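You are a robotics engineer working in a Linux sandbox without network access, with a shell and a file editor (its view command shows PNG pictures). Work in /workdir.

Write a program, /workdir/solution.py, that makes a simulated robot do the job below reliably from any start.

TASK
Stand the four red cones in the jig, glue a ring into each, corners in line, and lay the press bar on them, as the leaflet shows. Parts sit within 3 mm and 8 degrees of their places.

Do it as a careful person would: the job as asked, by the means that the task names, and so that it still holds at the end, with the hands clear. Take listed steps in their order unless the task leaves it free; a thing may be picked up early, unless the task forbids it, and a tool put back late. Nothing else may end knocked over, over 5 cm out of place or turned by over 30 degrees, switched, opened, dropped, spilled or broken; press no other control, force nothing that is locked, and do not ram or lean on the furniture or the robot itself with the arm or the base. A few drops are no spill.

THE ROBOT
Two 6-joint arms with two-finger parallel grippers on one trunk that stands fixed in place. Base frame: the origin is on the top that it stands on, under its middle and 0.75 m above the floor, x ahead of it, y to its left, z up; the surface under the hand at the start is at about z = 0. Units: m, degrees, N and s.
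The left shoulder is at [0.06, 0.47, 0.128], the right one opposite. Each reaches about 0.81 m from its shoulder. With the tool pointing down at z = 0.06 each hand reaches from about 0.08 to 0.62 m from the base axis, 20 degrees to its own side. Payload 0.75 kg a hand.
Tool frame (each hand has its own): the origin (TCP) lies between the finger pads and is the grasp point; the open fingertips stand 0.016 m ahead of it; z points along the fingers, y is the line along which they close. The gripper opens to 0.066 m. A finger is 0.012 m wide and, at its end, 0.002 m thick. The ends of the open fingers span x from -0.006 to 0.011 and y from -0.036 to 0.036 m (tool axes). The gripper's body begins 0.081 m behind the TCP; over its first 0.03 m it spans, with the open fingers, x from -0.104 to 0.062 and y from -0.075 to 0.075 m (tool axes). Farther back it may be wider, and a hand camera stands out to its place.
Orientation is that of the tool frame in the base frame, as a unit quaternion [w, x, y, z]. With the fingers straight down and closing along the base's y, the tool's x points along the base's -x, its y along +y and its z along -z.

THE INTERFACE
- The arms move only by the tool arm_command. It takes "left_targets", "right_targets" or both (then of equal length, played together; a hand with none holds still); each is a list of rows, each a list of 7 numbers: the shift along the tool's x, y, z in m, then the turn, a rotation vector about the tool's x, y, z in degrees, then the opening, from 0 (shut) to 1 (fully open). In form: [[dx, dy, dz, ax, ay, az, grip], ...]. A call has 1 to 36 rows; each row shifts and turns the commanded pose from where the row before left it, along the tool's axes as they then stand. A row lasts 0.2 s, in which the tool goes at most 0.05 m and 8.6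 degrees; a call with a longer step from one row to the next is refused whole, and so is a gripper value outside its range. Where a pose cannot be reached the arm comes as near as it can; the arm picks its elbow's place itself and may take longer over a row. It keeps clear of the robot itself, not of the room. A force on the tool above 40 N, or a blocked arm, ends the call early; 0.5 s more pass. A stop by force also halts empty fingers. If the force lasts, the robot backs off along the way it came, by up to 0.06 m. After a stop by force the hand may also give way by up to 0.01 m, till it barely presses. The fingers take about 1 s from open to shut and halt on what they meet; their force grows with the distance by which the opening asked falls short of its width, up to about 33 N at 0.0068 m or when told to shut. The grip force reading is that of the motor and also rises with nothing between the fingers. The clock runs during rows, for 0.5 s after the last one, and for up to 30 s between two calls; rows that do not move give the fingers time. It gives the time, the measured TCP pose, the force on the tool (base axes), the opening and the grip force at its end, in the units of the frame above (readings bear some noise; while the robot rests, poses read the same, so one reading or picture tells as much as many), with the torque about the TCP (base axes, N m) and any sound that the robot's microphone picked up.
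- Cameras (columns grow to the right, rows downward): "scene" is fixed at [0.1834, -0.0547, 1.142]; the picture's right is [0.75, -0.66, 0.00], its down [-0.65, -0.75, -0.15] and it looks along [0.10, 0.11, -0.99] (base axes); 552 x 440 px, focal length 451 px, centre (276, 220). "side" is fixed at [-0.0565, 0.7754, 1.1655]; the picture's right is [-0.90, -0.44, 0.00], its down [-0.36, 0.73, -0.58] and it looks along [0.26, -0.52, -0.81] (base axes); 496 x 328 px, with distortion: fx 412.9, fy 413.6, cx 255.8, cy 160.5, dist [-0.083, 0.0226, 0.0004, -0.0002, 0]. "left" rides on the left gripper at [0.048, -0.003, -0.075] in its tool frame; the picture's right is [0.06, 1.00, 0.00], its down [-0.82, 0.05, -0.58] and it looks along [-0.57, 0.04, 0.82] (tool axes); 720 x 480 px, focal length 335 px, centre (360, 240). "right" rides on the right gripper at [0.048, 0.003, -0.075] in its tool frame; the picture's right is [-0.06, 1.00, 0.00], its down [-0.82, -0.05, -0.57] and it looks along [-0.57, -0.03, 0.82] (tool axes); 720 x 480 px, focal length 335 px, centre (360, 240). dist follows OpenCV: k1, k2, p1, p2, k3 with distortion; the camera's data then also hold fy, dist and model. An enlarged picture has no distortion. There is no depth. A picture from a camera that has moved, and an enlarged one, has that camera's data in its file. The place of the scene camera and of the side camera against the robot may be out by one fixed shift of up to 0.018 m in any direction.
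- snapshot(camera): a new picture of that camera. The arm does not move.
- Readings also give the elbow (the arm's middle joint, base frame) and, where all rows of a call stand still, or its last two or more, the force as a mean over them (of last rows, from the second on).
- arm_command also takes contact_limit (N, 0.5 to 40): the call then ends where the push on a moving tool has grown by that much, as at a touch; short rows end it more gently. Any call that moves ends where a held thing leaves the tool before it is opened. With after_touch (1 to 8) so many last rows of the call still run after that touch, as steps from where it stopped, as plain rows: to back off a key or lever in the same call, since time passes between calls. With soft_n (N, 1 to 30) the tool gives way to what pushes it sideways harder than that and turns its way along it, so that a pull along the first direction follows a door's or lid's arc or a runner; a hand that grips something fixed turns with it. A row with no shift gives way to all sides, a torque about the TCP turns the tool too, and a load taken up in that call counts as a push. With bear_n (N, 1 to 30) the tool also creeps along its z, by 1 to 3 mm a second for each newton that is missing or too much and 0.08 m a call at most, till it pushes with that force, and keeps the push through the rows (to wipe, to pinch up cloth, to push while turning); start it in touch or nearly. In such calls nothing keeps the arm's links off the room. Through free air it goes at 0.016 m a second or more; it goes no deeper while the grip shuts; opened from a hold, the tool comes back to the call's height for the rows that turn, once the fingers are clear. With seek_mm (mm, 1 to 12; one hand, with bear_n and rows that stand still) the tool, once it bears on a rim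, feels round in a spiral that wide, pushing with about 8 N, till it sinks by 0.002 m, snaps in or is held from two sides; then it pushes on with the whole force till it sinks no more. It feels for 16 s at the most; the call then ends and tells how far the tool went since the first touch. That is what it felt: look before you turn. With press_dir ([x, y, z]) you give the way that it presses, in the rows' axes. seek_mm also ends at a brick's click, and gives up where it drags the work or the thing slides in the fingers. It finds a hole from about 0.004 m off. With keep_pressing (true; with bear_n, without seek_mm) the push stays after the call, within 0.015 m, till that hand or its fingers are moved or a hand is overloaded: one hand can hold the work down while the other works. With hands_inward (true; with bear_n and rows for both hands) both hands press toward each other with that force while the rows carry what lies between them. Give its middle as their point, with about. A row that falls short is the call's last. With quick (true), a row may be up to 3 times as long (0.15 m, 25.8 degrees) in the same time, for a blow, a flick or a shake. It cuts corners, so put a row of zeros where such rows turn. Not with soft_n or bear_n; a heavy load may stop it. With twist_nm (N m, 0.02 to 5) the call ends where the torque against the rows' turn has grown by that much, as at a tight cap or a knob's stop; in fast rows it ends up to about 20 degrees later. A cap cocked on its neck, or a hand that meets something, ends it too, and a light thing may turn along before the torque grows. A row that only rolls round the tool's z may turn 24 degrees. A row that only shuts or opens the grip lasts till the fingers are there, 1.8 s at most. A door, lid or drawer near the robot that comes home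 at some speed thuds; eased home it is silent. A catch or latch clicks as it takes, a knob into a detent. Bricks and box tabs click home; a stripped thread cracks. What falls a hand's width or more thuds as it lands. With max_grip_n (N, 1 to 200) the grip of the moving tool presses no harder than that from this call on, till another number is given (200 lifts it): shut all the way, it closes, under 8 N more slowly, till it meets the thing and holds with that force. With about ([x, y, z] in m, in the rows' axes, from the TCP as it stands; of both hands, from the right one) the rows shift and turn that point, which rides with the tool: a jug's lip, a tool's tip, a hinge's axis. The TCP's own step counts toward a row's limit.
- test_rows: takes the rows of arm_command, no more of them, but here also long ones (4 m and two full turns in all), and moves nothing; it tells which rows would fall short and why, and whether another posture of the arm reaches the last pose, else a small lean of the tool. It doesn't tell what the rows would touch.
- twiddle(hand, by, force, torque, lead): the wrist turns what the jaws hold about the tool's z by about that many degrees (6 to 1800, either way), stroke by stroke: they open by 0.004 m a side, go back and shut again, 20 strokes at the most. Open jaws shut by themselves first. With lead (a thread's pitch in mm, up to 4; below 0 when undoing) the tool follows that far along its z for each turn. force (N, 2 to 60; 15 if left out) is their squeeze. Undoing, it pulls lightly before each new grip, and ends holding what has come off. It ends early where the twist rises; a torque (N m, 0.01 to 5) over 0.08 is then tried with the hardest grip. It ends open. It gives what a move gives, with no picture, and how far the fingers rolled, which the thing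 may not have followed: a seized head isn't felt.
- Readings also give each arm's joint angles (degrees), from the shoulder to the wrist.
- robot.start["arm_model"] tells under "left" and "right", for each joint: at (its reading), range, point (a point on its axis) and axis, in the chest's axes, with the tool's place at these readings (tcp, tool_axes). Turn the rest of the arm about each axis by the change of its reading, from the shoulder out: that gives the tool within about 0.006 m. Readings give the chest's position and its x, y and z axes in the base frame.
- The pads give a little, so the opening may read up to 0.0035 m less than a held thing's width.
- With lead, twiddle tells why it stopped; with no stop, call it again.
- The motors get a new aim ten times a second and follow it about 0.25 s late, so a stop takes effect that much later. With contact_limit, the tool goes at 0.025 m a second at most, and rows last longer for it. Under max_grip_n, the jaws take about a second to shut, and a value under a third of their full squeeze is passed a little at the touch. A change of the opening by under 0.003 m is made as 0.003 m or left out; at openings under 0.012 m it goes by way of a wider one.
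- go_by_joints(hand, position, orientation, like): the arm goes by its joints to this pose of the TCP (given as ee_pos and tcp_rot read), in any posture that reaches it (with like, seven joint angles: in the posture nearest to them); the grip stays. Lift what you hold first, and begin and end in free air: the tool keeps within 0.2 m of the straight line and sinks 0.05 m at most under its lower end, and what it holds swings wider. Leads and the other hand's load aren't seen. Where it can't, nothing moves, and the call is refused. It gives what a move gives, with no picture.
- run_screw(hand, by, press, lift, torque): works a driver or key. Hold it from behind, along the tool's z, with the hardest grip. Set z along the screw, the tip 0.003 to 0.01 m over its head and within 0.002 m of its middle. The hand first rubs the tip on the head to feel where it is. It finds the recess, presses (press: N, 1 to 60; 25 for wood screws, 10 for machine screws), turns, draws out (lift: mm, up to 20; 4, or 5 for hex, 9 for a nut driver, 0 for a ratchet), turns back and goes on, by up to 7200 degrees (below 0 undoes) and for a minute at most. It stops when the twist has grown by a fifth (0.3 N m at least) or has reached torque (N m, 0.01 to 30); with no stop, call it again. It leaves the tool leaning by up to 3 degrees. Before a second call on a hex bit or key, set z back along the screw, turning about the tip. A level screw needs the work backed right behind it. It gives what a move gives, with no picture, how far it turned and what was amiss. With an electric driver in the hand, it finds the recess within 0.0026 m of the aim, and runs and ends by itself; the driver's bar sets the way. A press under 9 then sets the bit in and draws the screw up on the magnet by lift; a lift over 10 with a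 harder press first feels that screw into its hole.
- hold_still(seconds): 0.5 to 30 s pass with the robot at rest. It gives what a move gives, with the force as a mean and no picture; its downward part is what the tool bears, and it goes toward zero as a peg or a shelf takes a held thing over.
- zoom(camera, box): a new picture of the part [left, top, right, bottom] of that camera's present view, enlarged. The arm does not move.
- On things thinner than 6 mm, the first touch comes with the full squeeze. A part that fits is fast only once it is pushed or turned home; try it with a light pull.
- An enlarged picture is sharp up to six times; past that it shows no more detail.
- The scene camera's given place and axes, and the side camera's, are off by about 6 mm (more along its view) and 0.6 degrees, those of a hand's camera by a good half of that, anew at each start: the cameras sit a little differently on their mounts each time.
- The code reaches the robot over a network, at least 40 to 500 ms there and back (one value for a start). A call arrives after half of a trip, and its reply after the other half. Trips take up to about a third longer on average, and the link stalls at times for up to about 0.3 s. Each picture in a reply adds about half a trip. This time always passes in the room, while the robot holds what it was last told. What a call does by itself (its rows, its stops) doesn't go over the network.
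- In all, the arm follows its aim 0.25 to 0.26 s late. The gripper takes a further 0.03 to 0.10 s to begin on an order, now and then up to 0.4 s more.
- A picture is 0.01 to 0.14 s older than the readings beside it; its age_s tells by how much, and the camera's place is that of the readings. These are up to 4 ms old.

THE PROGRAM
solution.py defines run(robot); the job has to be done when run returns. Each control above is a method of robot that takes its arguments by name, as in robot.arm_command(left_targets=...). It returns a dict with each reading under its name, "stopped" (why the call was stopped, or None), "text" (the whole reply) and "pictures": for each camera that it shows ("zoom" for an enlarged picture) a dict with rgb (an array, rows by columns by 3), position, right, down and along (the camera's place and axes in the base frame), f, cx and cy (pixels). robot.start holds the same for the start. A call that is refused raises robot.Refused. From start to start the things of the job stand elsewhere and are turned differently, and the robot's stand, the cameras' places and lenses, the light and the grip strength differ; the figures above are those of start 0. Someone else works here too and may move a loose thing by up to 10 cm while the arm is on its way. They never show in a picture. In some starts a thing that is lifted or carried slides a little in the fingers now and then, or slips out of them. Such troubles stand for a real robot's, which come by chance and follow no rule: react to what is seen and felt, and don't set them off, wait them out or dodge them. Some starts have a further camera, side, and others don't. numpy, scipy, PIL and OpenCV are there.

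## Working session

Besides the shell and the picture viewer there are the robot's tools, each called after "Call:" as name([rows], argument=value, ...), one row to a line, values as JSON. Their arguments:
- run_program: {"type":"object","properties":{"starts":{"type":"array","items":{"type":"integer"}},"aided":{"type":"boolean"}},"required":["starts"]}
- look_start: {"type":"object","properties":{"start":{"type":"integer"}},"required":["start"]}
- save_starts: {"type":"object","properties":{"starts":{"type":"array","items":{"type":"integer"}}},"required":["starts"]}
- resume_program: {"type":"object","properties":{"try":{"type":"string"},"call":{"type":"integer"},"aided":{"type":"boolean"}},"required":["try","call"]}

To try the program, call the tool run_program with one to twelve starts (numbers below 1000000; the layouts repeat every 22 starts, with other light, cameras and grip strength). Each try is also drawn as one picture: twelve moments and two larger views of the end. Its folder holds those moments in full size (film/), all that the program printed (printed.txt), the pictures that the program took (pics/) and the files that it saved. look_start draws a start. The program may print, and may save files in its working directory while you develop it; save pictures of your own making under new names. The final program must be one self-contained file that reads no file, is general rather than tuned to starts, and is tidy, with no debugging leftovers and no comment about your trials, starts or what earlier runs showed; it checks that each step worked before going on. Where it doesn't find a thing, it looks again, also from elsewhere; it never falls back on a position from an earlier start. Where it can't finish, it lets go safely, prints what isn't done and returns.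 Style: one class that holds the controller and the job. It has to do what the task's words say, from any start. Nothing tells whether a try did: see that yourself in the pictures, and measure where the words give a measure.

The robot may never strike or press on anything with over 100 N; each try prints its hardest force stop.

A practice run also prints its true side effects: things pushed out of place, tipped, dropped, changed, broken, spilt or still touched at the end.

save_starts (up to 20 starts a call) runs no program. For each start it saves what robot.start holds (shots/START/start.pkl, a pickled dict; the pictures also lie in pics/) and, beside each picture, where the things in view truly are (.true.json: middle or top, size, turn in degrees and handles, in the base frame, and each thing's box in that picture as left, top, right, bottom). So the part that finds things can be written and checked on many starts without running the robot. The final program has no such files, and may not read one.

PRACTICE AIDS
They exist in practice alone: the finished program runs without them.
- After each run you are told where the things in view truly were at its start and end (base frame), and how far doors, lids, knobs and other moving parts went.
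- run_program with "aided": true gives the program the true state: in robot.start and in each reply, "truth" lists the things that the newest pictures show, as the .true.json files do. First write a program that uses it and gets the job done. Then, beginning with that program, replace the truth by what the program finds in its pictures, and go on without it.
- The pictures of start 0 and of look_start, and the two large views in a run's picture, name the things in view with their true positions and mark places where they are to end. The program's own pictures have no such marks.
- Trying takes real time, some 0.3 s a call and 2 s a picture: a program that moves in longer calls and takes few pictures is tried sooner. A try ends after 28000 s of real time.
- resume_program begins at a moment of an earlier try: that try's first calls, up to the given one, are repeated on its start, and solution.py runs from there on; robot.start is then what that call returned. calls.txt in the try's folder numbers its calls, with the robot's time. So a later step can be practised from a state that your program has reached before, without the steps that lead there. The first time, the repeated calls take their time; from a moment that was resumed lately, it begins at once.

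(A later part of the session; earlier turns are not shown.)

Call:
run_program(starts=[59,63,64,65,66,67,68,69,70,71,72,73])

```text
start 59: the program ran to its end; ended at 722 s after 358 calls; force stops 0; side effects: none; picture: runs/057_start59/film.png
truly, at the start (base frame, m): red cone middle [0.22, 0.334, 0.018], turned 95.0 degrees; cream ring middle [0.216, -0.335, 0.008], turned -80.0 degrees; red cone middle [0.22, 0.446, 0.018], turned 86.0 degrees; cream ring middle [0.02, -0.318, 0.008], turned -59.0 degrees; red cone middle [0.35, 0.336, 0.018], turned 84.0 degrees; cream ring middle [0.125, -0.12, 0.008], turned -112.0 degrees; red cone middle [0.35, 0.444, 0.018], turned 93.0 degrees; cream ring middle [0.41, -0.443, 0.008], turned -89.0 degrees; press bar middle [0.359, 0.036, 0.024], turned -91.0 degrees; gel glue bottle middle [0.372, -0.248, 0.054], turned -70.0 degrees
truly, at the end (base frame, m): red cone middle [0.233, 0.17, 0.067], turned 90.0 degrees; cream ring middle [0.232, 0.07, 0.109], turned -90.0 degrees; red cone middle [0.233, -0.03, 0.067], turned -30.0 degrees; cream ring middle [0.233, -0.13, 0.109], turned 90.0 degrees; red cone middle [0.233, 0.07, 0.067], turned -30.0 degrees; cream ring middle [0.234, -0.03, 0.109], turned -150.0 degrees; red cone middle [0.233, -0.13, 0.067], turned -30.0 degrees; cream ring middle [0.234, 0.17, 0.109], turned -30.0 degrees; press bar middle [0.233, 0.019, 0.141], turned -90.0 degrees; gel glue bottle middle [0.375, -0.248, 0.054], turned -69.0 degrees

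start 63: the program ran to its end; ended at 638 s after 344 calls; force stops 0; side effects: none; picture: runs/057_start63/film.png
truly, at the start (base frame, m): red cone middle [0.27, 0.284, 0.018], turned 95.0 degrees; cream ring middle [0.1, -0.276, 0.008], turned -127.0 degrees; red cone middle [0.27, 0.396, 0.018], turned 86.0 degrees; cream ring middle [0.113, -0.034, 0.008], turned 179.0 degrees; red cone middle [0.4, 0.286, 0.018], turned 84.0 degrees; cream ring middle [0.571, -0.301, 0.008], turned -8.0 degrees; red cone middle [0.4, 0.394, 0.018], turned 93.0 degrees; cream ring middle [0.414, -0.491, 0.008], turned 25.0 degrees; press bar middle [0.406, -0.03, 0.024], turned -96.0 degrees; gel glue bottle middle [0.363, -0.322, 0.054], turned -107.0 degrees; brown roof middle [0.323, 0.756, 0.05], turned -60.0 degrees
truly, at the end (base frame, m): red cone middle [0.283, 0.12, 0.067], turned 90.0 degrees; cream ring middle [0.283, -0.08, 0.109], turned 150.0 degrees; red cone middle [0.283, -0.08, 0.067], turned -30.0 degrees; cream ring middle [0.282, 0.02, 0.109], turned 150.0 degrees; red cone middle [0.283, 0.02, 0.067], turned -30.0 degrees; cream ring middle [0.282, -0.18, 0.109], turned 90.0 degrees; red cone middle [0.283, -0.18, 0.067], turned -30.0 degrees; cream ring middle [0.283, 0.12, 0.109], turned 90.0 degrees; press bar middle [0.283, -0.029, 0.141], turned -90.0 degrees; gel glue bottle middle [0.366, -0.324, 0.054], turned -110.0 degrees

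start 64: the program ran to its end; ended at 699 s after 374 calls; force stops 0; side effects: none; picture: runs/057_start64/film.png
truly, at the start (base frame, m): red cone middle [0.27, 0.284, 0.018], turned 95.0 degrees; cream ring middle [0.163, -0.332, 0.008], turned 128.0 degrees; red cone middle [0.27, 0.396, 0.018], turned 86.0 degrees; cream ring middle [0.11, -0.081, 0.008], turned 0.0 degrees; red cone middle [0.4, 0.286, 0.018], turned 84.0 degrees; cream ring middle [0.275, -0.361, 0.008], turned -117.0 degrees; red cone middle [0.4, 0.394, 0.018], turned 93.0 degrees; cream ring middle [0.376, -0.445, 0.008], turned 167.0 degrees; press bar middle [0.388, -0.006, 0.024], turned -86.0 degrees; gel glue bottle middle [0.444, -0.339, 0.054], turned -67.0 degrees
truly, at the end (base frame, m): red cone middle [0.283, 0.12, 0.067], turned 90.0 degrees; cream ring middle [0.283, -0.18, 0.109], turned 30.0 degrees; red cone middle [0.283, -0.08, 0.067], turned -30.0 degrees; cream ring middle [0.283, -0.08, 0.109], turned -30.0 degrees; red cone middle [0.283, 0.02, 0.067], turned -30.0 degrees; cream ring middle [0.283, 0.02, 0.109], turned -150.0 degrees; red cone middle [0.283, -0.18, 0.067], turned -30.0 degrees; cream ring middle [0.283, 0.121, 0.109], turned 91.0 degrees; press bar middle [0.283, -0.03, 0.141], turned -90.0 degrees; gel glue bottle middle [0.443, -0.339, 0.054], turned -68.0 degrees
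Trouble: the ring 3 slipped out of the fingers

start 65: the program ran to its end; ended at 779 s after 454 calls; force stops 0; side effects: none; picture: runs/057_start65/film.png
truly, at the start (base frame, m): red cone middle [0.27, 0.234, 0.018], turned 95.0 degrees; cream ring middle [0.193, -0.238, 0.008], turned -85.0 degrees; red cone middle [0.27, 0.346, 0.018], turned 86.0 degrees; cream ring middle [0.298, -0.4, 0.008], turned -38.0 degrees; red cone middle [0.4, 0.236, 0.018], turned 84.0 degrees; cream ring middle [0.169, 0.006, 0.008], turned -128.0 degrees; red cone middle [0.4, 0.344, 0.018], turned 93.0 degrees; cream ring middle [0.198, -0.402, 0.008], turned 180.0 degrees; press bar middle [0.403, -0.068, 0.024], turned -91.0 degrees; gel glue bottle middle [0.483, -0.335, 0.054], turned -94.0 degrees; brown roof middle [0.323, 0.706, 0.05], turned -60.0 degrees; grey battlement middle [0.228, 0.725, 0.029], turned -90.0 degrees
truly, at the end (base frame, m): red cone middle [0.283, -0.13, 0.067], turned -30.0 degrees; cream ring middle [0.283, -0.23, 0.109], turned -150.0 degrees; red cone middle [0.283, 0.07, 0.067], turned 90.0 degrees; cream ring middle [0.283, 0.07, 0.109], turned -30.0 degrees; red cone middle [0.283, -0.03, 0.067], turned -30.0 degrees; cream ring middle [0.283, -0.029, 0.109], turned 151.0 degrees; red cone middle [0.283, -0.23, 0.067], turned 30.0 degrees; cream ring middle [0.283, -0.129, 0.109], turned -90.0 degrees; press bar middle [0.284, -0.08, 0.141], turned -90.0 degrees; brown roof middle [0.323, 0.706, 0.05], turned -60.0 degrees; gel glue bottle middle [0.485, -0.335, 0.054], turned -92.0 degrees; grey battlement middle [0.228, 0.725, 0.029], turned -90.0 degrees
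Trouble: the bar doesn't sit right

start 66: the program ran to its end; ended at 655 s after 360 calls; force stops 0; side effects: none; picture: runs/057_start66/film.png
truly, at the start (base frame, m): red cone middle [0.27, 0.284, 0.018], turned 95.0 degrees; cream ring middle [0.182, -0.262, 0.008], turned 92.0 degrees; red cone middle [0.27, 0.396, 0.018], turned 86.0 degrees; cream ring middle [0.185, -0.372, 0.008], turned -83.0 degrees; red cone middle [0.4, 0.286, 0.018], turned 84.0 degrees; cream ring middle [0.506, -0.364, 0.008], turned 15.0 degrees; red cone middle [0.4, 0.394, 0.018], turned 93.0 degrees; cream ring middle [0.386, -0.395, 0.008], turned 18.0 degrees; press bar middle [0.405, -0.015, 0.024], turned -93.0 degrees; gel glue bottle middle [0.354, -0.291, 0.054], turned -110.0 degrees
truly, at the end (base frame, m): red cone middle [0.283, 0.12, 0.067], turned 90.0 degrees; cream ring middle [0.283, -0.081, 0.109], turned 31.0 degrees; red cone middle [0.283, -0.08, 0.067], turned -30.0 degrees; cream ring middle [0.283, -0.18, 0.109], turned -31.0 degrees; red cone middle [0.283, 0.02, 0.067], turned -30.0 degrees; cream ring middle [0.283, 0.12, 0.109], turned 29.0 degrees; red cone middle [0.283, -0.18, 0.067], turned -30.0 degrees; cream ring middle [0.284, 0.02, 0.109], turned 30.0 degrees; press bar middle [0.283, -0.031, 0.142], turned -90.0 degrees; gel glue bottle middle [0.357, -0.295, 0.054], turned -111.0 degrees

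start 67: the program ran to its end; ended at 571 s after 330 calls; force stops 0; side effects: none; picture: runs/057_start67/film.png
truly, at the start (base frame, m): red cone middle [0.27, 0.234, 0.018], turned 95.0 degrees; cream ring middle [0.316, -0.388, 0.008], turned -51.0 degrees; red cone middle [0.27, 0.346, 0.018], turned 86.0 degrees; cream ring middle [0.214, -0.401, 0.008], turned 120.0 degrees; red cone middle [0.4, 0.236, 0.018], turned 84.0 degrees; cream ring middle [0.147, -0.124, 0.008], turned 174.0 degrees; red cone middle [0.4, 0.344, 0.018], turned 93.0 degrees; cream ring middle [0.514, -0.376, 0.008], turned -126.0 degrees; press bar middle [0.41, -0.066, 0.024], turned -95.0 degrees; gel glue bottle middle [0.389, -0.347, 0.054], turned -95.0 degrees
truly, at the end (base frame, m): red cone middle [0.283, 0.07, 0.067], turned 90.0 degrees; cream ring middle [0.283, 0.07, 0.109], turned -30.0 degrees; red cone middle [0.283, -0.03, 0.067], turned -30.0 degrees; cream ring middle [0.282, -0.23, 0.109], turned -151.0 degrees; red cone middle [0.283, -0.13, 0.067], turned -30.0 degrees; cream ring middle [0.283, -0.13, 0.109], turned 90.0 degrees; red cone middle [0.283, -0.23, 0.067], turned 30.0 degrees; cream ring middle [0.283, -0.03, 0.109], turned -90.0 degrees; press bar middle [0.283, -0.08, 0.141], turned -90.0 degrees; gel glue bottle middle [0.39, -0.347, 0.054], turned -94.0 degrees

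start 68: the program ran to its end; ended at 571 s after 359 calls; force stops 0; side effects: none; picture: runs/057_start68/film.png
truly, at the start (base frame, m): red cone middle [0.27, 0.284, 0.018], turned 95.0 degrees; cream ring middle [0.206, -0.421, 0.008], turned 2.0 degrees; red cone middle [0.27, 0.396, 0.018], turned 86.0 degrees; cream ring middle [0.283, -0.504, 0.008], turned 176.0 degrees; red cone middle [0.4, 0.286, 0.018], turned 84.0 degrees; cream ring middle [0.14, -0.294, 0.008], turned -39.0 degrees; red cone middle [0.4, 0.394, 0.018], turned 93.0 degrees; cream ring middle [0.308, -0.352, 0.008], turned -145.0 degrees; press bar middle [0.404, -0.023, 0.024], turned 90.0 degrees; gel glue bottle middle [0.435, -0.333, 0.054], turned -107.0 degrees; brown roof middle [0.323, 0.756, 0.05], turned -60.0 degrees
truly, at the end (base frame, m): red cone middle [0.283, 0.12, 0.067], turned 90.0 degrees; cream ring middle [0.283, -0.18, 0.109], turned 90.0 degrees; red cone middle [0.283, -0.08, 0.067], turned -30.0 degrees; cream ring middle [0.282, 0.019, 0.11], turned -151.0 degrees; red cone middle [0.283, 0.02, 0.067], turned -30.0 degrees; cream ring middle [0.283, -0.08, 0.109], turned -89.0 degrees; red cone middle [0.283, -0.18, 0.067], turned -30.0 degrees; cream ring middle [0.283, 0.12, 0.109], turned -150.0 degrees; press bar middle [0.283, -0.031, 0.143], turned 90.0 degrees; gel glue bottle middle [0.437, -0.334, 0.054], turned -110.0 degrees

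start 69: the program ran to its end; ended at 610 s after 334 calls; force stops 0; side effects: none; picture: runs/057_start69/film.png
truly, at the start (base frame, m): red cone middle [0.27, 0.284, 0.018], turned 95.0 degrees; cream ring middle [0.262, -0.551, 0.008], turned -120.0 degrees; red cone middle [0.27, 0.396, 0.018], turned 86.0 degrees; cream ring middle [0.092, -0.165, 0.008], turned 15.0 degrees; red cone middle [0.4, 0.286, 0.018], turned 84.0 degrees; cream ring middle [0.392, -0.394, 0.008], turned 175.0 degrees; red cone middle [0.4, 0.394, 0.018], turned 93.0 degrees; cream ring middle [0.23, -0.387, 0.008], turned -62.0 degrees; press bar middle [0.378, -0.034, 0.024], turned -90.0 degrees; gel glue bottle middle [0.35, -0.31, 0.054], turned -92.0 degrees
truly, at the end (base frame, m): red cone middle [0.283, 0.12, 0.067], turned 90.0 degrees; cream ring middle [0.283, -0.08, 0.109], turned -90.0 degrees; red cone middle [0.283, 0.02, 0.067], turned -30.0 degrees; cream ring middle [0.283, 0.02, 0.109], turned -31.0 degrees; red cone middle [0.283, -0.08, 0.067], turned -30.0 degrees; cream ring middle [0.282, 0.12, 0.109], turned 151.0 degrees; red cone middle [0.283, -0.18, 0.067], turned 30.0 degrees; cream ring middle [0.283, -0.18, 0.11], turned -31.0 degrees; press bar middle [0.283, -0.03, 0.142], turned -90.0 degrees; gel glue bottle middle [0.353, -0.309, 0.054], turned -91.0 degrees

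start 70: the program ran to its end; ended at 883 s after 457 calls; force stops 0; side effects: none; picture: runs/057_start70/film.png
truly, at the start (base frame, m): red cone middle [0.27, 0.284, 0.018], turned 95.0 degrees; cream ring middle [0.13, -0.001, 0.008], turned -94.0 degrees; red cone middle [0.27, 0.396, 0.018], turned 86.0 degrees; cream ring middle [0.151, -0.349, 0.008], turned 12.0 degrees; red cone middle [0.4, 0.286, 0.018], turned 84.0 degrees; cream ring middle [0.25, -0.361, 0.008], turned 41.0 degrees; red cone middle [0.4, 0.394, 0.018], turned 93.0 degrees; cream ring middle [0.337, -0.492, 0.008], turned 22.0 degrees; press bar middle [0.412, -0.024, 0.024], turned -96.0 degrees; gel glue bottle middle [0.447, -0.332, 0.054], turned -122.0 degrees; brown roof middle [0.323, 0.756, 0.05], turned -60.0 degrees; grey battlement middle [0.228, 0.775, 0.029], turned -90.0 degrees
truly, at the end (base frame, m): red cone middle [0.283, 0.12, 0.067], turned 91.0 degrees; cream ring middle [0.283, -0.08, 0.109], turned -150.0 degrees; red cone middle [0.283, 0.02, 0.067], turned -30.0 degrees; cream ring middle [0.283, -0.179, 0.109], turned 91.0 degrees; red cone middle [0.283, -0.08, 0.067], turned -30.0 degrees; cream ring middle [0.283, 0.02, 0.109], turned 30.0 degrees; red cone middle [0.283, -0.18, 0.067], turned 30.0 degrees; cream ring middle [0.284, 0.121, 0.109], turned 90.0 degrees; press bar middle [0.283, -0.03, 0.141], turned -90.0 degrees; gel glue bottle middle [0.45, -0.333, 0.054], turned -121.0 degrees
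Trouble: neither hand has a way to take the ring 1
Trouble: the bottle slipped out of the fingers

start 71: the program ran to its end; ended at 626 s after 363 calls; force stops 0; side effects: none; picture: runs/057_start71/film.png
truly, at the start (base frame, m): red cone middle [0.27, 0.284, 0.018], turned 95.0 degrees; cream ring middle [0.442, -0.372, 0.008], turned -110.0 degrees; red cone middle [0.27, 0.396, 0.018], turned 86.0 degrees; cream ring middle [0.137, -0.335, 0.008], turned 98.0 degrees; red cone middle [0.4, 0.286, 0.018], turned 84.0 degrees; cream ring middle [0.255, -0.361, 0.008], turned -62.0 degrees; red cone middle [0.4, 0.394, 0.018], turned 93.0 degrees; cream ring middle [0.35, -0.548, 0.008], turned -20.0 degrees; press bar middle [0.421, -0.013, 0.024], turned -90.0 degrees; gel glue bottle middle [0.4, -0.274, 0.054], turned -92.0 degrees
truly, at the end (base frame, m): red cone middle [0.283, 0.12, 0.067], turned 90.0 degrees; cream ring middle [0.282, 0.121, 0.109], turned -90.0 degrees; red cone middle [0.283, -0.08, 0.067], turned -30.0 degrees; cream ring middle [0.284, -0.18, 0.109], turned 150.0 degrees; red cone middle [0.283, 0.02, 0.067], turned -30.0 degrees; cream ring middle [0.283, 0.02, 0.109], turned -90.0 degrees; red cone middle [0.283, -0.18, 0.067], turned -30.0 degrees; cream ring middle [0.283, -0.08, 0.109], turned 30.0 degrees; press bar middle [0.283, -0.03, 0.141], turned -90.0 degrees; gel glue bottle middle [0.4, -0.274, 0.054], turned -91.0 degrees

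start 72: the program ran to its end; ended at 597 s after 343 calls; force stops 0; side effects: none; picture: runs/057_start72/film.png
truly, at the start (base frame, m): red cone middle [0.27, 0.234, 0.018], turned 95.0 degrees; cream ring middle [0.082, -0.274, 0.008], turned -137.0 degrees; red cone middle [0.27, 0.346, 0.018], turned 86.0 degrees; cream ring middle [0.525, -0.454, 0.008], turned 98.0 degrees; red cone middle [0.4, 0.236, 0.018], turned 84.0 degrees; cream ring middle [0.346, -0.396, 0.008], turned 36.0 degrees; red cone middle [0.4, 0.344, 0.018], turned 93.0 degrees; cream ring middle [0.182, -0.186, 0.008], turned -79.0 degrees; press bar middle [0.428, -0.056, 0.024], turned -94.0 degrees; gel glue bottle middle [0.538, -0.293, 0.054], turned -105.0 degrees
truly, at the end (base frame, m): red cone middle [0.283, -0.03, 0.067], turned -30.0 degrees; cream ring middle [0.283, -0.128, 0.109], turned -150.0 degrees; red cone middle [0.283, -0.13, 0.067], turned -30.0 degrees; cream ring middle [0.283, 0.07, 0.109], turned 149.0 degrees; red cone middle [0.283, 0.07, 0.067], turned 90.0 degrees; cream ring middle [0.283, -0.03, 0.109], turned 90.0 degrees; red cone middle [0.283, -0.23, 0.067], turned 30.0 degrees; cream ring middle [0.282, -0.23, 0.109], turned -150.0 degrees; press bar middle [0.283, -0.08, 0.142], turned -90.0 degrees; brown roof middle [0.323, 0.706, 0.05], turned -60.0 degrees; grey battlement middle [0.228, 0.725, 0.029], turned -90.0 degrees

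start 73: the program ran to its end; ended at 551 s after 323 calls; force stops 0; side effects: none; picture: runs/057_start73/film.png
truly, at the start (base frame, m): red cone middle [0.22, 0.284, 0.018], turned 95.0 degrees; cream ring middle [0.48, -0.334, 0.008], turned -136.0 degrees; red cone middle [0.22, 0.396, 0.018], turned 86.0 degrees; cream ring middle [0.364, -0.354, 0.008], turned 49.0 degrees; red cone middle [0.35, 0.286, 0.018], turned 84.0 degrees; cream ring middle [0.163, -0.356, 0.008], turned -71.0 degrees; red cone middle [0.35, 0.394, 0.018], turned 93.0 degrees; cream ring middle [0.081, -0.122, 0.008], turned 34.0 degrees; press bar middle [0.347, -0.03, 0.024], turned -87.0 degrees; gel glue bottle middle [0.466, -0.22, 0.054], turned -53.0 degrees; leaflet middle [0.555, 0.04, 0.133], turned -89.0 degrees
truly, at the end (base frame, m): red cone middle [0.233, 0.12, 0.067], turned 90.0 degrees; cream ring middle [0.233, -0.08, 0.109], turned -30.0 degrees; red cone middle [0.233, -0.08, 0.067], turned -30.0 degrees; cream ring middle [0.233, 0.12, 0.109], turned -150.0 degrees; red cone middle [0.233, 0.02, 0.067], turned -30.0 degrees; cream ring middle [0.234, -0.18, 0.109], turned -29.0 degrees; red cone middle [0.233, -0.18, 0.067], turned -30.0 degrees; cream ring middle [0.233, 0.019, 0.109], turned 91.0 degrees; press bar middle [0.233, -0.031, 0.142], turned -90.0 degrees
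```

```bash
cd /workdir; for s in 59 63 64 65 66 67 68 69 70 71 72 73; do echo "== $s: ages $(./lg 057_start$s | grep 'AGE.*needed 0' | awk '{print $5}' | tr '\n' ' ') glue $(./lg 057_start$s | grep GLUE | awk '{print $6}' | tr '\n' ' ') miss $(./lg 057_start$s | grep -c MISS) missb $(./lg 057_start$s | grep -c 'MISS.*bottle') forget $(./lg 057_start$s | grep FORGET | awk '{print $4 $5}' | tr '\n' ' ') minshare $(./lg 057_start$s | grep 'fit right bottle' | awk '{print $7}' | sort | head -3 | tr '\n' ' ')"; done; ./lg 057_start65 200 | sed -n '/== lay_bar/,$p' | grep -v "creep\|fit .* cone\| r q \| l q " | cut -c1-170 | head -90
```

```text
== 59: ages 40.6 42.7 36.6 46.6  glue 440 495 495 498  miss 27 missb 6 forget  minshare 0.68 0.69 0.69 
== 63: ages 41.6 45.5 38.6 42.9  glue 326 443 560 482  miss 28 missb 8 forget  minshare 0.61 0.72 0.73 
== 64: ages 36.3 33.7 32.3 34.6  glue 383 635 699 515 551  miss 20 missb 0 forget ring3  minshare 0.71 0.71 0.73 
== 65: ages 34.8 36.0 35.4 32.6  glue 391 620 660 471  miss 35 missb 7 forget bar  minshare 0.67 0.70 0.73 
== 66: ages 39.0 38.2 39.1 43.4  glue 449 592 522 488  miss 25 missb 7 forget  minshare 0.71 0.72 0.74 
== 67: ages 33.7 33.0 34.4 34.0  glue 333 613 686 482  miss 19 missb 7 forget  minshare 0.71 0.72 0.74 
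== 68: ages 32.7 32.4 32.0 33.3  glue 523 607 691 353  miss 31 missb 10 forget  minshare 0.70 0.72 0.72 
== 69: ages 37.7 36.3 38.2 37.0  glue 386 471 689 518  miss 31 missb 7 forget  minshare 0.64 0.65 0.65 
== 70: ages 39.6 35.4 33.2 31.2  glue 480 398 552 548 698  miss 28 missb 9 forget ring1 bottle bottle  minshare 0.72 0.72 0.72 
== 71: ages 37.7 38.6 38.7 34.3  glue 259 441 701 509  miss 40 missb 9 forget  minshare 0.67 0.71 0.72 
== 72: ages 35.8 34.6 35.4 34.3  glue 457 662 703 493  miss 12 missb 7 forget  minshare 0.70 0.72 0.72 
== 73: ages 32.8 31.7 34.2 37.3  glue 307 246 503 489  miss 14 missb 1 forget  minshare 0.71 0.71 0.72 
[297 513s] == lay_bar []
[297 513s] == pick ['bar']
[298 519s] grip left 0.036 {} 0.0366 0.1
[299 522s] grip right 0.036 {} 0.036 0.0
[299 522s] grasp right bar [414.35 -72.61 -0.05] head 89 slant 0 on thing 0 at 46 tips 30 cpu 0.1
[299 522s] route 27 gap 32 cpu 0.1
[301 524s] fit right jig sh 0.76 n 71 odd 1 d [-0.2 -0.2 0. -0.6 -0.3 0.1] local 
[301 524s] fit right bar sh 0.81 n 173 odd 2 d [0.4 0.3 0.2 0.1 -0.1 -0.3] local 
[303 527s] fit right bar sh 0.89 n 113 odd 1 d [0.2 0. -0.1 0.4 -0.1 0.4] local 
[306 529s] fit right bar sh 0.80 n 114 odd 0 d [0.1 0.1 -0.1 0.1 0.2 -0.1] local 
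[309 533s] grip right 0 {'max_grip_n': 200} 0.0218 33.2
[310 534s] AT bar [117.96 6.42 -101.1] rot [-1.45 1.14 -1.59] miss 16.7 F [0.0, -0.1, -8.6]
[311 534s] fit right bar sh 0.81 n 92 odd 3 d [0.6 3.3 -0.3 0.2 0.2 -0.3] local [125.4 -125.4 4.4 5.1 2.8 50.9] 
[311 534s] CHECKPOINT 311_pick call 311
 offsets {'left': array([1.06, -0.3 , -0.49, -3.59, -2.41, 0.06]), 'right': array([0.4 , -0.01, 0.04, -2.35, -2.64, 0.52])}
[311 534s] route 22 gap 12 cpu 0.1
[313 539s] fit right bar sh 0.90 n 102 odd 0 d [0. 0.4 0.1 -0.3 0. -0.1] local [125.1 -125.3 4.9 5. 3.1 51.] 
[314 539s] fit scene jig sh 0.73 n 49 odd 1 d [-0. 0. -0. -0. 0. 0.] local 
[315 539s] fit scene jig sh 0.78 n 98 odd 2 d [0. 0. 0. -0. 0. 0.1] local 
[315 539s] fit scene bar sh 0.80 n 92 odd 0 d [-0. -0.1 0.1 0.8 0.3 0.1] local [125.1 -125.3 4.8 5. 3. 51.] 
[316 542s] AT bar [0.91 -0.71 39.72] rot [0.16 0. -0.03] miss 1.9 F [1.3, 1.7, -1.6]
[317 542s] fit right bar sh 0.89 n 102 odd 0 d [0. 0.2 -0. -0.2 0. -0.1] local [125. -125.2 5.1 5. 3.2 51.] 
[318 542s] fit scene jig sh 0.76 n 50 odd 1 d [0. 0. -0. -0. 0. 0.] local 
[319 542s] fit scene jig sh 0.83 n 105 odd 1 d [0. 0. 0. -0. 0. 0.1] local 
[319 542s] fit scene bar sh 0.80 n 94 odd 0 d [-0. -0. 0. 0.1 0.2 0.] local [125. -125.2 5.1 5. 3.2 51.] 
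[320 545s] AT bar [-0.13 1.63 33.06] rot [0.27 -0.02 0.04] miss 2.2 F [1.6, 0.2, -2.2]
[320 545s] HOLES [[0.0, 1.6, 5.6], [-0.3, 1.6, 7.6]]
[321 546s] AT bar [-1.08 0.84 29.33] rot [-0.05 0.14 0.05] miss 2.6 F [2.4, 1.0, -2.2]
[321 546s] HOLES [[-0.9, 0.9, 3.0], [-1.2, 0.9, 2.6]]
[322 547s] AT bar [0.76 -2.35 32.66] rot [-0.55 0.13 0.] miss 2.8 F [-1.3, -2.1, -7.4]
[322 547s] HOLES [[0.8, -2.2, 8.2], [0.8, -2.2, 4.1]]
[323 548s] AT bar [0.14 1.78 29.52] rot [0.5 0.22 0.07] miss 2.7 F [5.1, 7.6, -3.0]
[323 548s] HOLES [[0.4, 1.7, 1.2], [-0.1, 1.7, 4.9]]
[324 548s] AT bar [-1.22 -1.8 30.06] rot [-0.51 0.14 -0.3] miss 2.8 F [0.5, 0.2, -7.7]
[324 548s] HOLES [[-2.3, -1.7, 5.5], [-0.1, -1.7, 1.7]]
[325 549s] AT bar [-0.55 0.87 32.02] rot [-0.03 -0.18 -0.12] miss 1.3 F [-1.6, -0.2, -7.5]
[325 549s] HOLES [[-1.0, 0.9, 5.6], [-0.1, 0.9, 5.4]]
[326 550s] AT bar [0.84 1.79 31.83] rot [0.35 -0.26 0.06] miss 1.8 F [2.7, 8.3, -1.4]
[326 550s] HOLES [[1.0, 1.7, 4.0], [0.6, 1.7, 6.6]]
[327 551s] AT bar [-1.24 -0.85 31.03] rot [-0.22 0.3 0.02] miss 1.6 F [2.2, 3.9, -5.0]
[327 551s] HOLES [[-1.1, -0.8, 5.3], [-1.3, -0.8, 3.7]]
[328 552s] AT bar [0.82 -0.77 32.11] rot [-0.14 -0.1 0.03] miss 1.3 F [0.1, -0.8, -8.2]
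[328 552s] HOLES [[0.9, -0.7, 6.1], [0.7, -0.7, 5.1]]
[329 552s] MISS right camera cone 4
[329 552s] fit right bar sh 0.77 n 82 odd 1 d [0.6 -0.1 0.4 -0.1 0.2 0.2] local [125. -125.9 5.7 4.8 3.3 50.8] 
[330 552s] fit scene jig sh 0.79 n 49 odd 1 d [0. 0. -0. -0. 0. 0.] local 
[331 552s] fit scene jig sh 0.84 n 105 odd 1 d [0. 0. 0. -0. 0. 0.1] local 
[331 552s] fit scene bar sh 0.81 n 90 odd 1 d [0. -0.1 -0.1 0.7 0.2 0.1] local [125. -125.9 5.7 4.7 3.2 50.8] 
[331 552s] HOLES [[2.4, -0.4, 4.0], [0.2, -0.5, 7.8]]
[332 555s] AT bar [-0.78 0.01 32.54] rot [0.29 -0.31 0.45] miss 2.0 F [-2.7, -7.2, -7.9]
[332 555s] HOLES [[0.8, -0.0, 5.0], [-2.5, -0.1, 7.1]]
[333 556s] AT bar [0.56 -0.54 31.75] rot [0.21 0.09 0.1] miss 1.2 F [-4.3, -7.0, -8.2]
[333 556s] HOLES [[1.0, -0.6, 4.5], [0.2, -0.6, 6.0]]
[334 556s] MISS right camera cone 4
[334 556s] fit right bar sh 0.90 n 102 odd 2 d [-0.5 0.3 -0.2 -0.1 -0.1 -0.2] local [124.9 -125.3 5.4 4.9 3.3 51.] 
[335 556s] fit scene jig sh 0.81 n 51 odd 1 d [0. 0. -0. -0. 0. 0.] local 
[336 556s] fit scene jig sh 0.84 n 106 odd 1 d [0. 0. 0. -0. 0. 0.1] local 
[336 556s] fit scene bar sh 0.78 n 87 odd 0 d [0. -0. -0.1 0.1 -0.1 0.] local [124.9 -125.3 5.4 4.9 3.3 51.] 
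[336 556s] HOLES [[0.2, -0.7, 6.1], [1.1, -0.7, 4.1]]
[337 560s] AT bar [2.07 0.33 19.31] rot [-0.12 -0.07 -0.82] miss 4.9 F [4.4, 3.3, 1.9]
[338 560s] MISS right camera cone 4
[338 560s] fit right bar sh 0.81 n 83 odd 5 d [0.6 -1.7 -0.1 0.9 0.6 1.3] local [126.2 -126.3 4.3 4.3 2.3 49.8] 
[339 560s] fit scene jig sh 0.75 n 46 odd 1 d [0. 0. -0. -0. 0. 0.] local 
[340 560s] fit scene jig sh 0.82 n 103 odd 1 d [0. 0. 0. -0. 0. 0.1] local 
[340 560s] fit scene bar sh 0.81 n 88 odd 0 d [0. 0. -0.1 -0.2 0.2 -0.] local [126.2 -126.3 4.3 4.2 2.4 49.8] 
[340 560s] HOLES [[-1.5, 1.1, -8.1], [5.7, 1.0, -4.0]]
[341 564s] AT bar [2.25 0.65 14.05] rot [1.27 -0.74 -0.61] miss 14.4 F [-1.5, -4.0, 14.3]
[342 565s] grip right 0.036 {} 0.0357 0.0
[344 567s] MISS right camera jig
[344 567s] MISS right camera cone 2
[344 567s] MISS right camera cone 3
[344 567s] MISS right camera ring 2
[344 567s] MISS right camera ring 4
[344 567s] MISS right camera ring 1
[344 567s] fit right bar sh 0.79 n 212 odd 37 d [3.8 0.8 -0.6 2.3 0.8 14.1] local [3.8 0.8 -0.6 2.3 0.8 130.5] 
[344 567s] SEAT bar [3.8 0.8 -0.6 2.3 0.8 14.] False
[344 567s] FORGET bar
[344 567s] !! TROUBLE the bar doesn't sit right
[344 567s] == recover []
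[345 572s] route 42 gap 60 cpu 0.0
[346 576s] CHECKPOINT 346_recover call 346
 offsets {'left': array([1.06, -0.3 , -0.49, -3.6 , -2.42, 0.05]), 'right': array([0.4 , 0. , 0.02, -2.34, -2.63, 0.52])}
[347 576s] fit scene jig sh 0.70 n 119 odd 0 d [0. 0. 0. -0. 0. 0.] local 
[347 576s] fit scene bottle sh 0.58 n 34 odd 0 d [-0. -0. 0. 0. 0.3 0.] local 
[348 576s] fit scene jig sh 0.69 n 118 odd 0 d [0. 0. 0. -0. 0. 0.] local 
[348 576s] MISS scene camera bottle
[349 576s] fit scene bottle sh 0.76 n 81 odd 0 d [0. 0. 0.7 -0.1 -0.2 0.] local 
[349 576s] == search ['bar']
[351 576s] LOOK [330. -136. 45.]
[351 576s] route 54 gap 60 cpu 0.0
```

View /workdir/runs/057_start65/film.png

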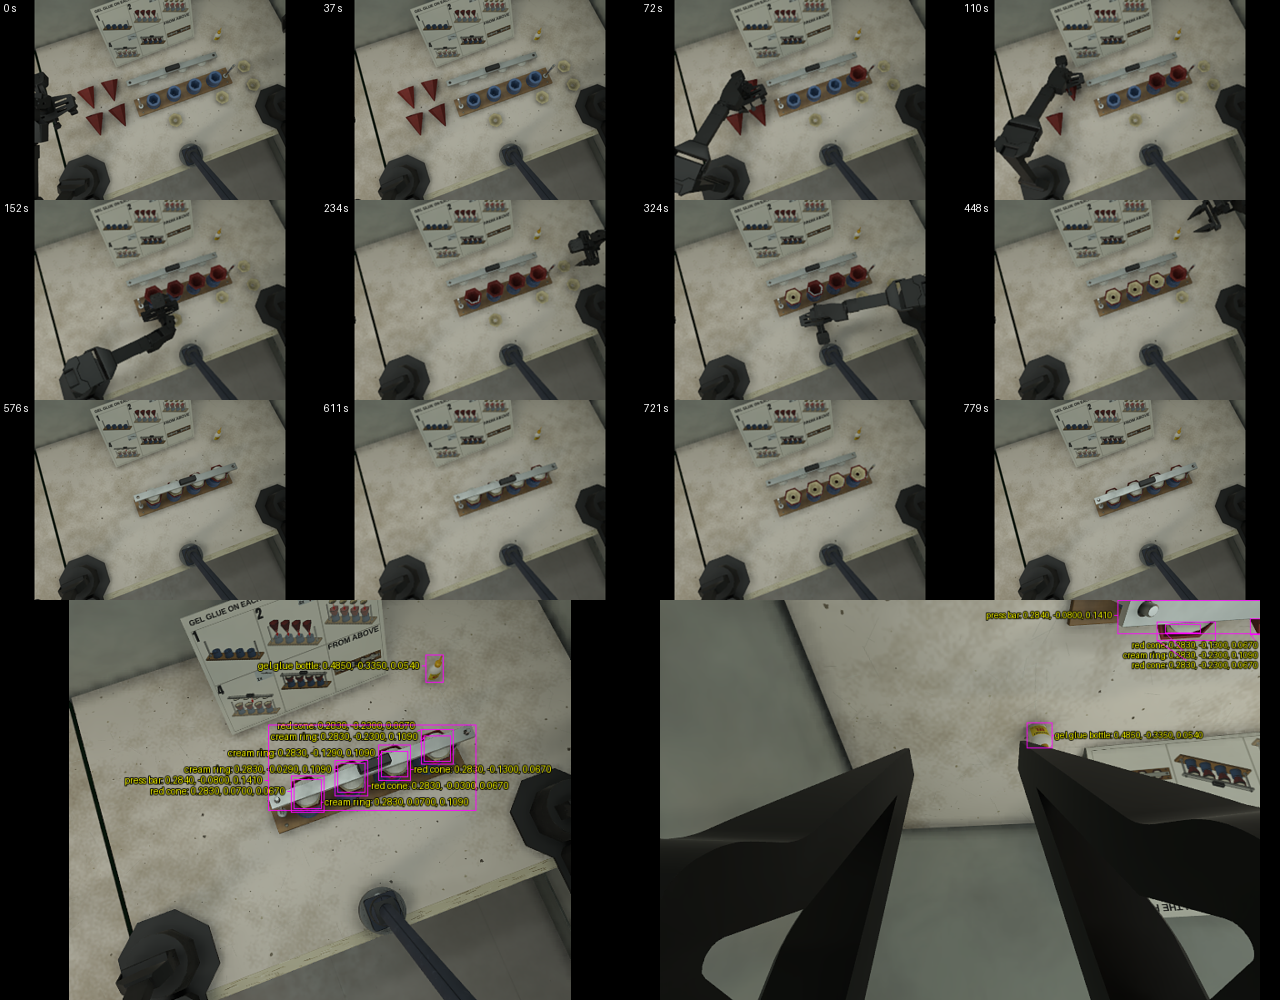

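```bash
cd /workdir; for d in runs/05[3-7]_start*; do [ -f $d/log.txt ] && python3 - $d <<'EOF'
import sys,re
L=open(sys.argv[1]+'/log.txt').read().split('\n'); out=[]; last=None
for i,l in enumerate(L):
    if 'HOLES' in l:
        h=eval(l[l.index('[['):])
        if last and 'AT bar' in last and float(last.split('[')[2].split(']')[0].split()[2])<24: out.append(str(h))
    if ' AT bar' in l: last=l
    if 'grip' in l and ' 0.036 ' in l and last: out.append('END z '+last.split('[')[2].split(']')[0].split()[2]+' miss '+last.split('miss ')[1]); last=None
if out: print(sys.argv[1][5:],*out)
EOF
done | cut -c1-220
```

```text
054_start49 [[1.1, 1.3, -7.5], [1.1, 1.3, -5.2]] END z 1.23 miss 0.9 F [-0.3, 1.2, 1.0]
055_start49 [[0.8, 0.5, -8.5], [1.2, 0.5, -8.7]] END z 3.1 miss 2.6 F [2.2, 3.0, 6.2]
056_start51 [[-0.5, 0.7, -9.1], [-1.4, 0.7, -10.4]] END z 1.68 miss 1.2 F [-0.5, 3.9, 1.7]
056_start52 [[-0.1, 0.6, -12.4], [-1.4, 0.6, -14.4]] END z 2.54 miss 1.9 F [6.1, 9.3, -1.2]
056_start53 [[0.6, -0.3, -8.0], [0.5, -0.3, -8.1]] END z 2.73 miss 2.2 F [1.0, 0.4, -2.4]
056_start54 [[1.1, 0.2, -6.2], [1.0, 0.2, -11.2]] END z 2.68 miss 2.1 F [4.0, 7.1, 2.5]
056_start55 [[-0.0, 1.6, -9.9], [0.8, 1.6, -12.6]] END z 1.21 miss 0.5 F [4.7, 9.6, -0.1]
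056_start56 [[0.1, 1.3, -8.8], [-1.8, 1.2, -6.5]] END z 1.46 miss 0.9 F [-0.3, 2.9, -1.4]
056_start57 [[0.6, 1.4, -10.4], [0.6, 1.4, -9.2]] END z 2.86 miss 2.2 F [0.4, 1.7, -1.3]
056_start58 [[-0.9, 0.2, -9.7], [0.6, 0.2, -11.4]] END z 2.77 miss 2.2 F [-0.7, 0.7, -1.2]
056_start60 [[-1.0, 1.4, -11.6], [-0.9, 1.4, -9.4]] END z 3.35 miss 3.0 F [0.6, 0.6, -2.2]
056_start61 [[0.1, 0.4, -8.1], [1.9, 0.4, -7.8]] END z 0.91 miss 0.8 F [1.6, 2.4, -1.8]
056_start62 [[0.5, 0.4, -10.6], [-1.1, 0.4, -7.8]] END z 2.26 miss 1.4 F [-0.5, 0.7, 1.4]
057_start59 [[-0.9, -1.0, -13.2], [-0.7, -1.1, -14.7]] END z 5.53 miss 4.8 F [1.4, 2.5, -1.4]
057_start63 [[-0.9, 1.0, -7.4], [-1.9, 1.0, -7.4]] END z 1.09 miss 1.0 F [-0.7, 2.6, 0.9]
057_start64 [[0.5, 1.1, -7.9], [0.9, 1.1, -6.6]] END z 2.48 miss 1.7 F [2.7, 5.2, 3.0]
057_start65 [[-1.5, 1.1, -8.1], [5.7, 1.0, -4.0]] END z 14.05 miss 14.4 F [-1.5, -4.0, 14.3] END z -115.07 miss 3.4 F [0.9, -0.2, -1.7] [[-1.1, 1.3, -8.0], [4.3, 1.2, -0.8]] [[1.3, 1.4, -4.5], [0.3, 1.3, -12.9]] END z 2.
057_start66 [[-0.0, -0.0, -9.9], [-0.6, -0.0, -12.7]] END z 2.09 miss 1.5 F [4.5, 10.6, -0.2]
057_start67 [[-0.2, -0.2, -5.5], [0.5, -0.2, -5.9]] END z 2.71 miss 2.0 F [-0.6, 0.8, -1.4]
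057_start68 [[1.1, 1.6, -6.3], [2.5, 1.5, 1.4]] [[0.4, -0.3, -10.9], [1.2, -0.3, -9.8]] END z 5.14 miss 4.4 F [0.1, 1.1, -2.6]
057_start69 [[1.3, 0.2, -12.4], [0.4, 0.2, -15.2]] END z 1.92 miss 1.4 F [5.3, 8.4, -0.2]
057_start70 [[0.7, -0.3, -8.7], [0.5, -0.3, -8.5]] END z 1.69 miss 1.5 F [1.8, 2.3, 0.3]
057_start71 [[1.3, 0.3, -10.7], [-0.1, 0.3, -11.8]] END z 2.24 miss 1.4 F [1.6, 2.4, 0.2]
057_start72 [[0.0, 1.2, -6.2], [0.9, 1.2, -4.6]] END z 2.85 miss 2.1 F [-0.1, 3.1, 2.5]
057_start73 [[0.3, 0.0, -12.6], [-1.0, 0.0, -13.3]] END z 3.22 miss 2.5 F [0.3, 2.6, -2.6]
```

```bash
cd /workdir; ./lg 057_start70 170 | grep "==\|TROUBLE\|FOUND\|FORGET\|STOP\|grasp\|grip r\|AGE\|GLUE\|rest r" | sed -n 22,110p
```

```text
[144 235s] GLUE 3 area 480 pic 144
[144 235s] == set_down ['right']
[146 239s] grip right 0.066 {} 0.066 0.0
[146 239s] == pick ['ring']
[146 239s] grasp right ring 2 [331.92 -494.83 -0.] head 22 slant 30 on thing 30 at 27 tips 9 cpu 1.7
[153 251s] grip right 0 {'max_grip_n': 12} 0.057 9.7
[155 253s] AGE s3 25.6 needed 6
[161 267s] AGE s3 39.6 needed 0
[162 268s] grip right 0.066 {} 0.066 0.0
[166 270s] == glue_ring [2]
[166 270s] grasp right ring 4 [125.55 -3.32 0.] head 86 slant 15 on thing 15 at 27 tips 9 cpu 1.4
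[166 270s] == pick ['bottle']
[166 270s] grasp right bottle [447.82 -337.03 0.] head 54 slant 68 on thing 68 at 48 tips 34 cpu 10.5
[173 296s] grip right 0 {'max_grip_n': 19} 0.0201 19.9
[175 298s] == lay_bead ['right', 2]
[184 317s] rest right bottle c46 [0. -0. 0. 1. 1. 1.] cpu 0.0
[186 324s] rest right bottle c45 [0. -0. -1. 1. 1. 1.] cpu 0.0
[187 324s] GLUE 2 area 398 pic 187
[187 324s] == set_down ['right']
[189 328s] grip right 0.066 {} 0.066 0.1
[189 328s] == pick ['ring']
[189 328s] grasp right ring 3 [244.53 -362.98 0.01] head 100 slant 15 on thing 15 at 27 tips 9 cpu 2.2
[196 340s] grip right 0 {'max_grip_n': 12} 0.057 10.0
[198 341s] AGE s2 24.0 needed 6
[204 353s] AGE s2 35.4 needed 0
[205 354s] grip right 0.066 {} 0.066 0.0
[209 356s] == glue_ring [1]
[209 356s] grasp right ring 4 [125.4 -2.74 0.] head 86 slant 0 on thing 0 at 25 tips 9 cpu 1.0
[209 356s] == pick ['bottle']
[209 356s] grasp right bottle [447.07 -339.75 0.01] head 53 slant 68 on thing 68 at 48 tips 34 cpu 10.1
[216 381s] grip right 0 {'max_grip_n': 19} 0.0201 19.9
[218 382s] == lay_bead ['right', 1]
[226 402s] rest right bottle c0 [0. -0. -3. 3. 0. 1.] cpu 0.0
[228 409s] rest right bottle c0 [0. -0. -2. 2. 0. 1.] cpu 0.0
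[229 409s] GLUE 1 area 552 pic 229
[229 409s] == set_down ['right']
[232 414s] grip right 0.066 {} 0.0657 0.0
[232 414s] == pick ['ring']
[232 414s] grasp right ring 4 [125.49 -2.56 0.] head 146 slant 15 on thing 15 at 27 tips 9 cpu 0.8
[239 426s] grip right 0 {'max_grip_n': 12} 0.057 9.6
[241 427s] AGE s1 25.0 needed 6
[246 435s] AGE s1 33.2 needed 0
[247 436s] grip right 0.066 {} 0.066 0.0
[252 438s] == glue_ring [0]
[252 438s] grasp right ring 1 [144.3 -350.08 -0.02] head -108 slant 15 on thing 15 at 24 tips 9 cpu 0.5
[252 438s] == pick ['bottle']
[252 438s] grasp right bottle [444.32 -337.36 0.] head 50 slant 68 on thing 68 at 48 tips 34 cpu 20.9
[259 474s] grip right 0 {'max_grip_n': 19} 0.0198 19.4
[261 475s] == lay_bead ['right', 0]
[269 495s] rest right bottle c47 [0. -0. -1. 1. 1. 1.] cpu 0.0
[271 501s] rest right bottle c0 [0. -0. 0. -1. 2. 1.] cpu 0.0
[272 501s] GLUE 0 area 548 pic 272
[272 501s] == set_down ['right']
[274 506s] grip right 0.066 {} 0.066 0.0
[274 506s] == pick ['ring']
[274 506s] grasp right ring 1 [144.3 -349.96 -0.02] head -108 slant 15 on thing 15 at 24 tips 9 cpu 0.6
[279 515s] !! TROUBLE neither hand has a way to take the ring 1
[279 515s] == recover []
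[282 520s] == put_back ['ring', 0]
[282 520s] == pick ['ring']
[282 520s] rest right ring 1 c40 [-0. 0. -0. 0. 0. 1.] cpu 0.0
[282 520s] grasp right ring 1 [149.74 -404.15 -0.06] head -167 slant 45 on thing 45 at 22 tips 10 cpu 1.1
[288 531s] grip right 0 {'max_grip_n': 12} 0.057 10.3
[290 533s] rest right ring 1 c145 [5. -9. -2. 8. 4. 9.] cpu 0.1
[292 535s] rest right ring 1 c50 [9. -17. -3. 13. 6. 6.] cpu 0.1
[292 535s] == set_down ['right']
[294 539s] grip right 0.066 {} 0.066 0.2
[294 539s] FORGET ring 1
[298 543s] == search ['ring']
[302 547s] FOUND ring 1 [158.07 -349.95 8.] on jig [-119.3 -319.2 9.11] tilt 0 head -131 rest True
[302 547s] == glue_ring [0]
[302 547s] grasp right ring 1 [158.08 -349.94 0.] head -171 slant 15 on thing 15 at 24 tips 9 cpu 0.3
[302 547s] == pick ['bottle']
[302 547s] grasp right bottle [443.18 -337.6 0.] head 53 slant 68 on thing 68 at 48 tips 34 cpu 16.7
[309 584s] grip right 0 {'max_grip_n': 19} 0.0198 19.4
[311 585s] == lay_bead ['right', 0]
[321 606s] rest right bottle c49 [0. -0. -0. 1. 1. 1.] cpu 0.0
 STOP stopped in row 29 (right hand): the held thing left the tool; the commanded pose is now the measured one | time_s: 612.6 / left_ee_pos: [0.2951, 0.4719, 0.3829] / l
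[323 614s] FORGET bottle
[323 614s] !! TROUBLE the bottle slipped out of the fingers
[323 614s] == recover []
[325 618s] grip right 0.066 {} 0.066 0.1
[328 623s] == search ['bottle']
[332 626s] FOUND bottle [514.97 -354.04 9.89] on jig [237.58 -321.68 10.66] tilt 93 head -23 rest False
[332 626s] == put_back ['bottle', 0]
[332 626s] == pick ['bottle']
[334 659s] grip right 0.05 {} 0.0499 0.1
[334 659s] rest right bottle c526 [-91. -0. -24. -13. -50. 13.] cpu 0.1
[334 659s] rest right bottle c526 [-91. -0. -24. -12. -45. 13.] cpu 0.1
```

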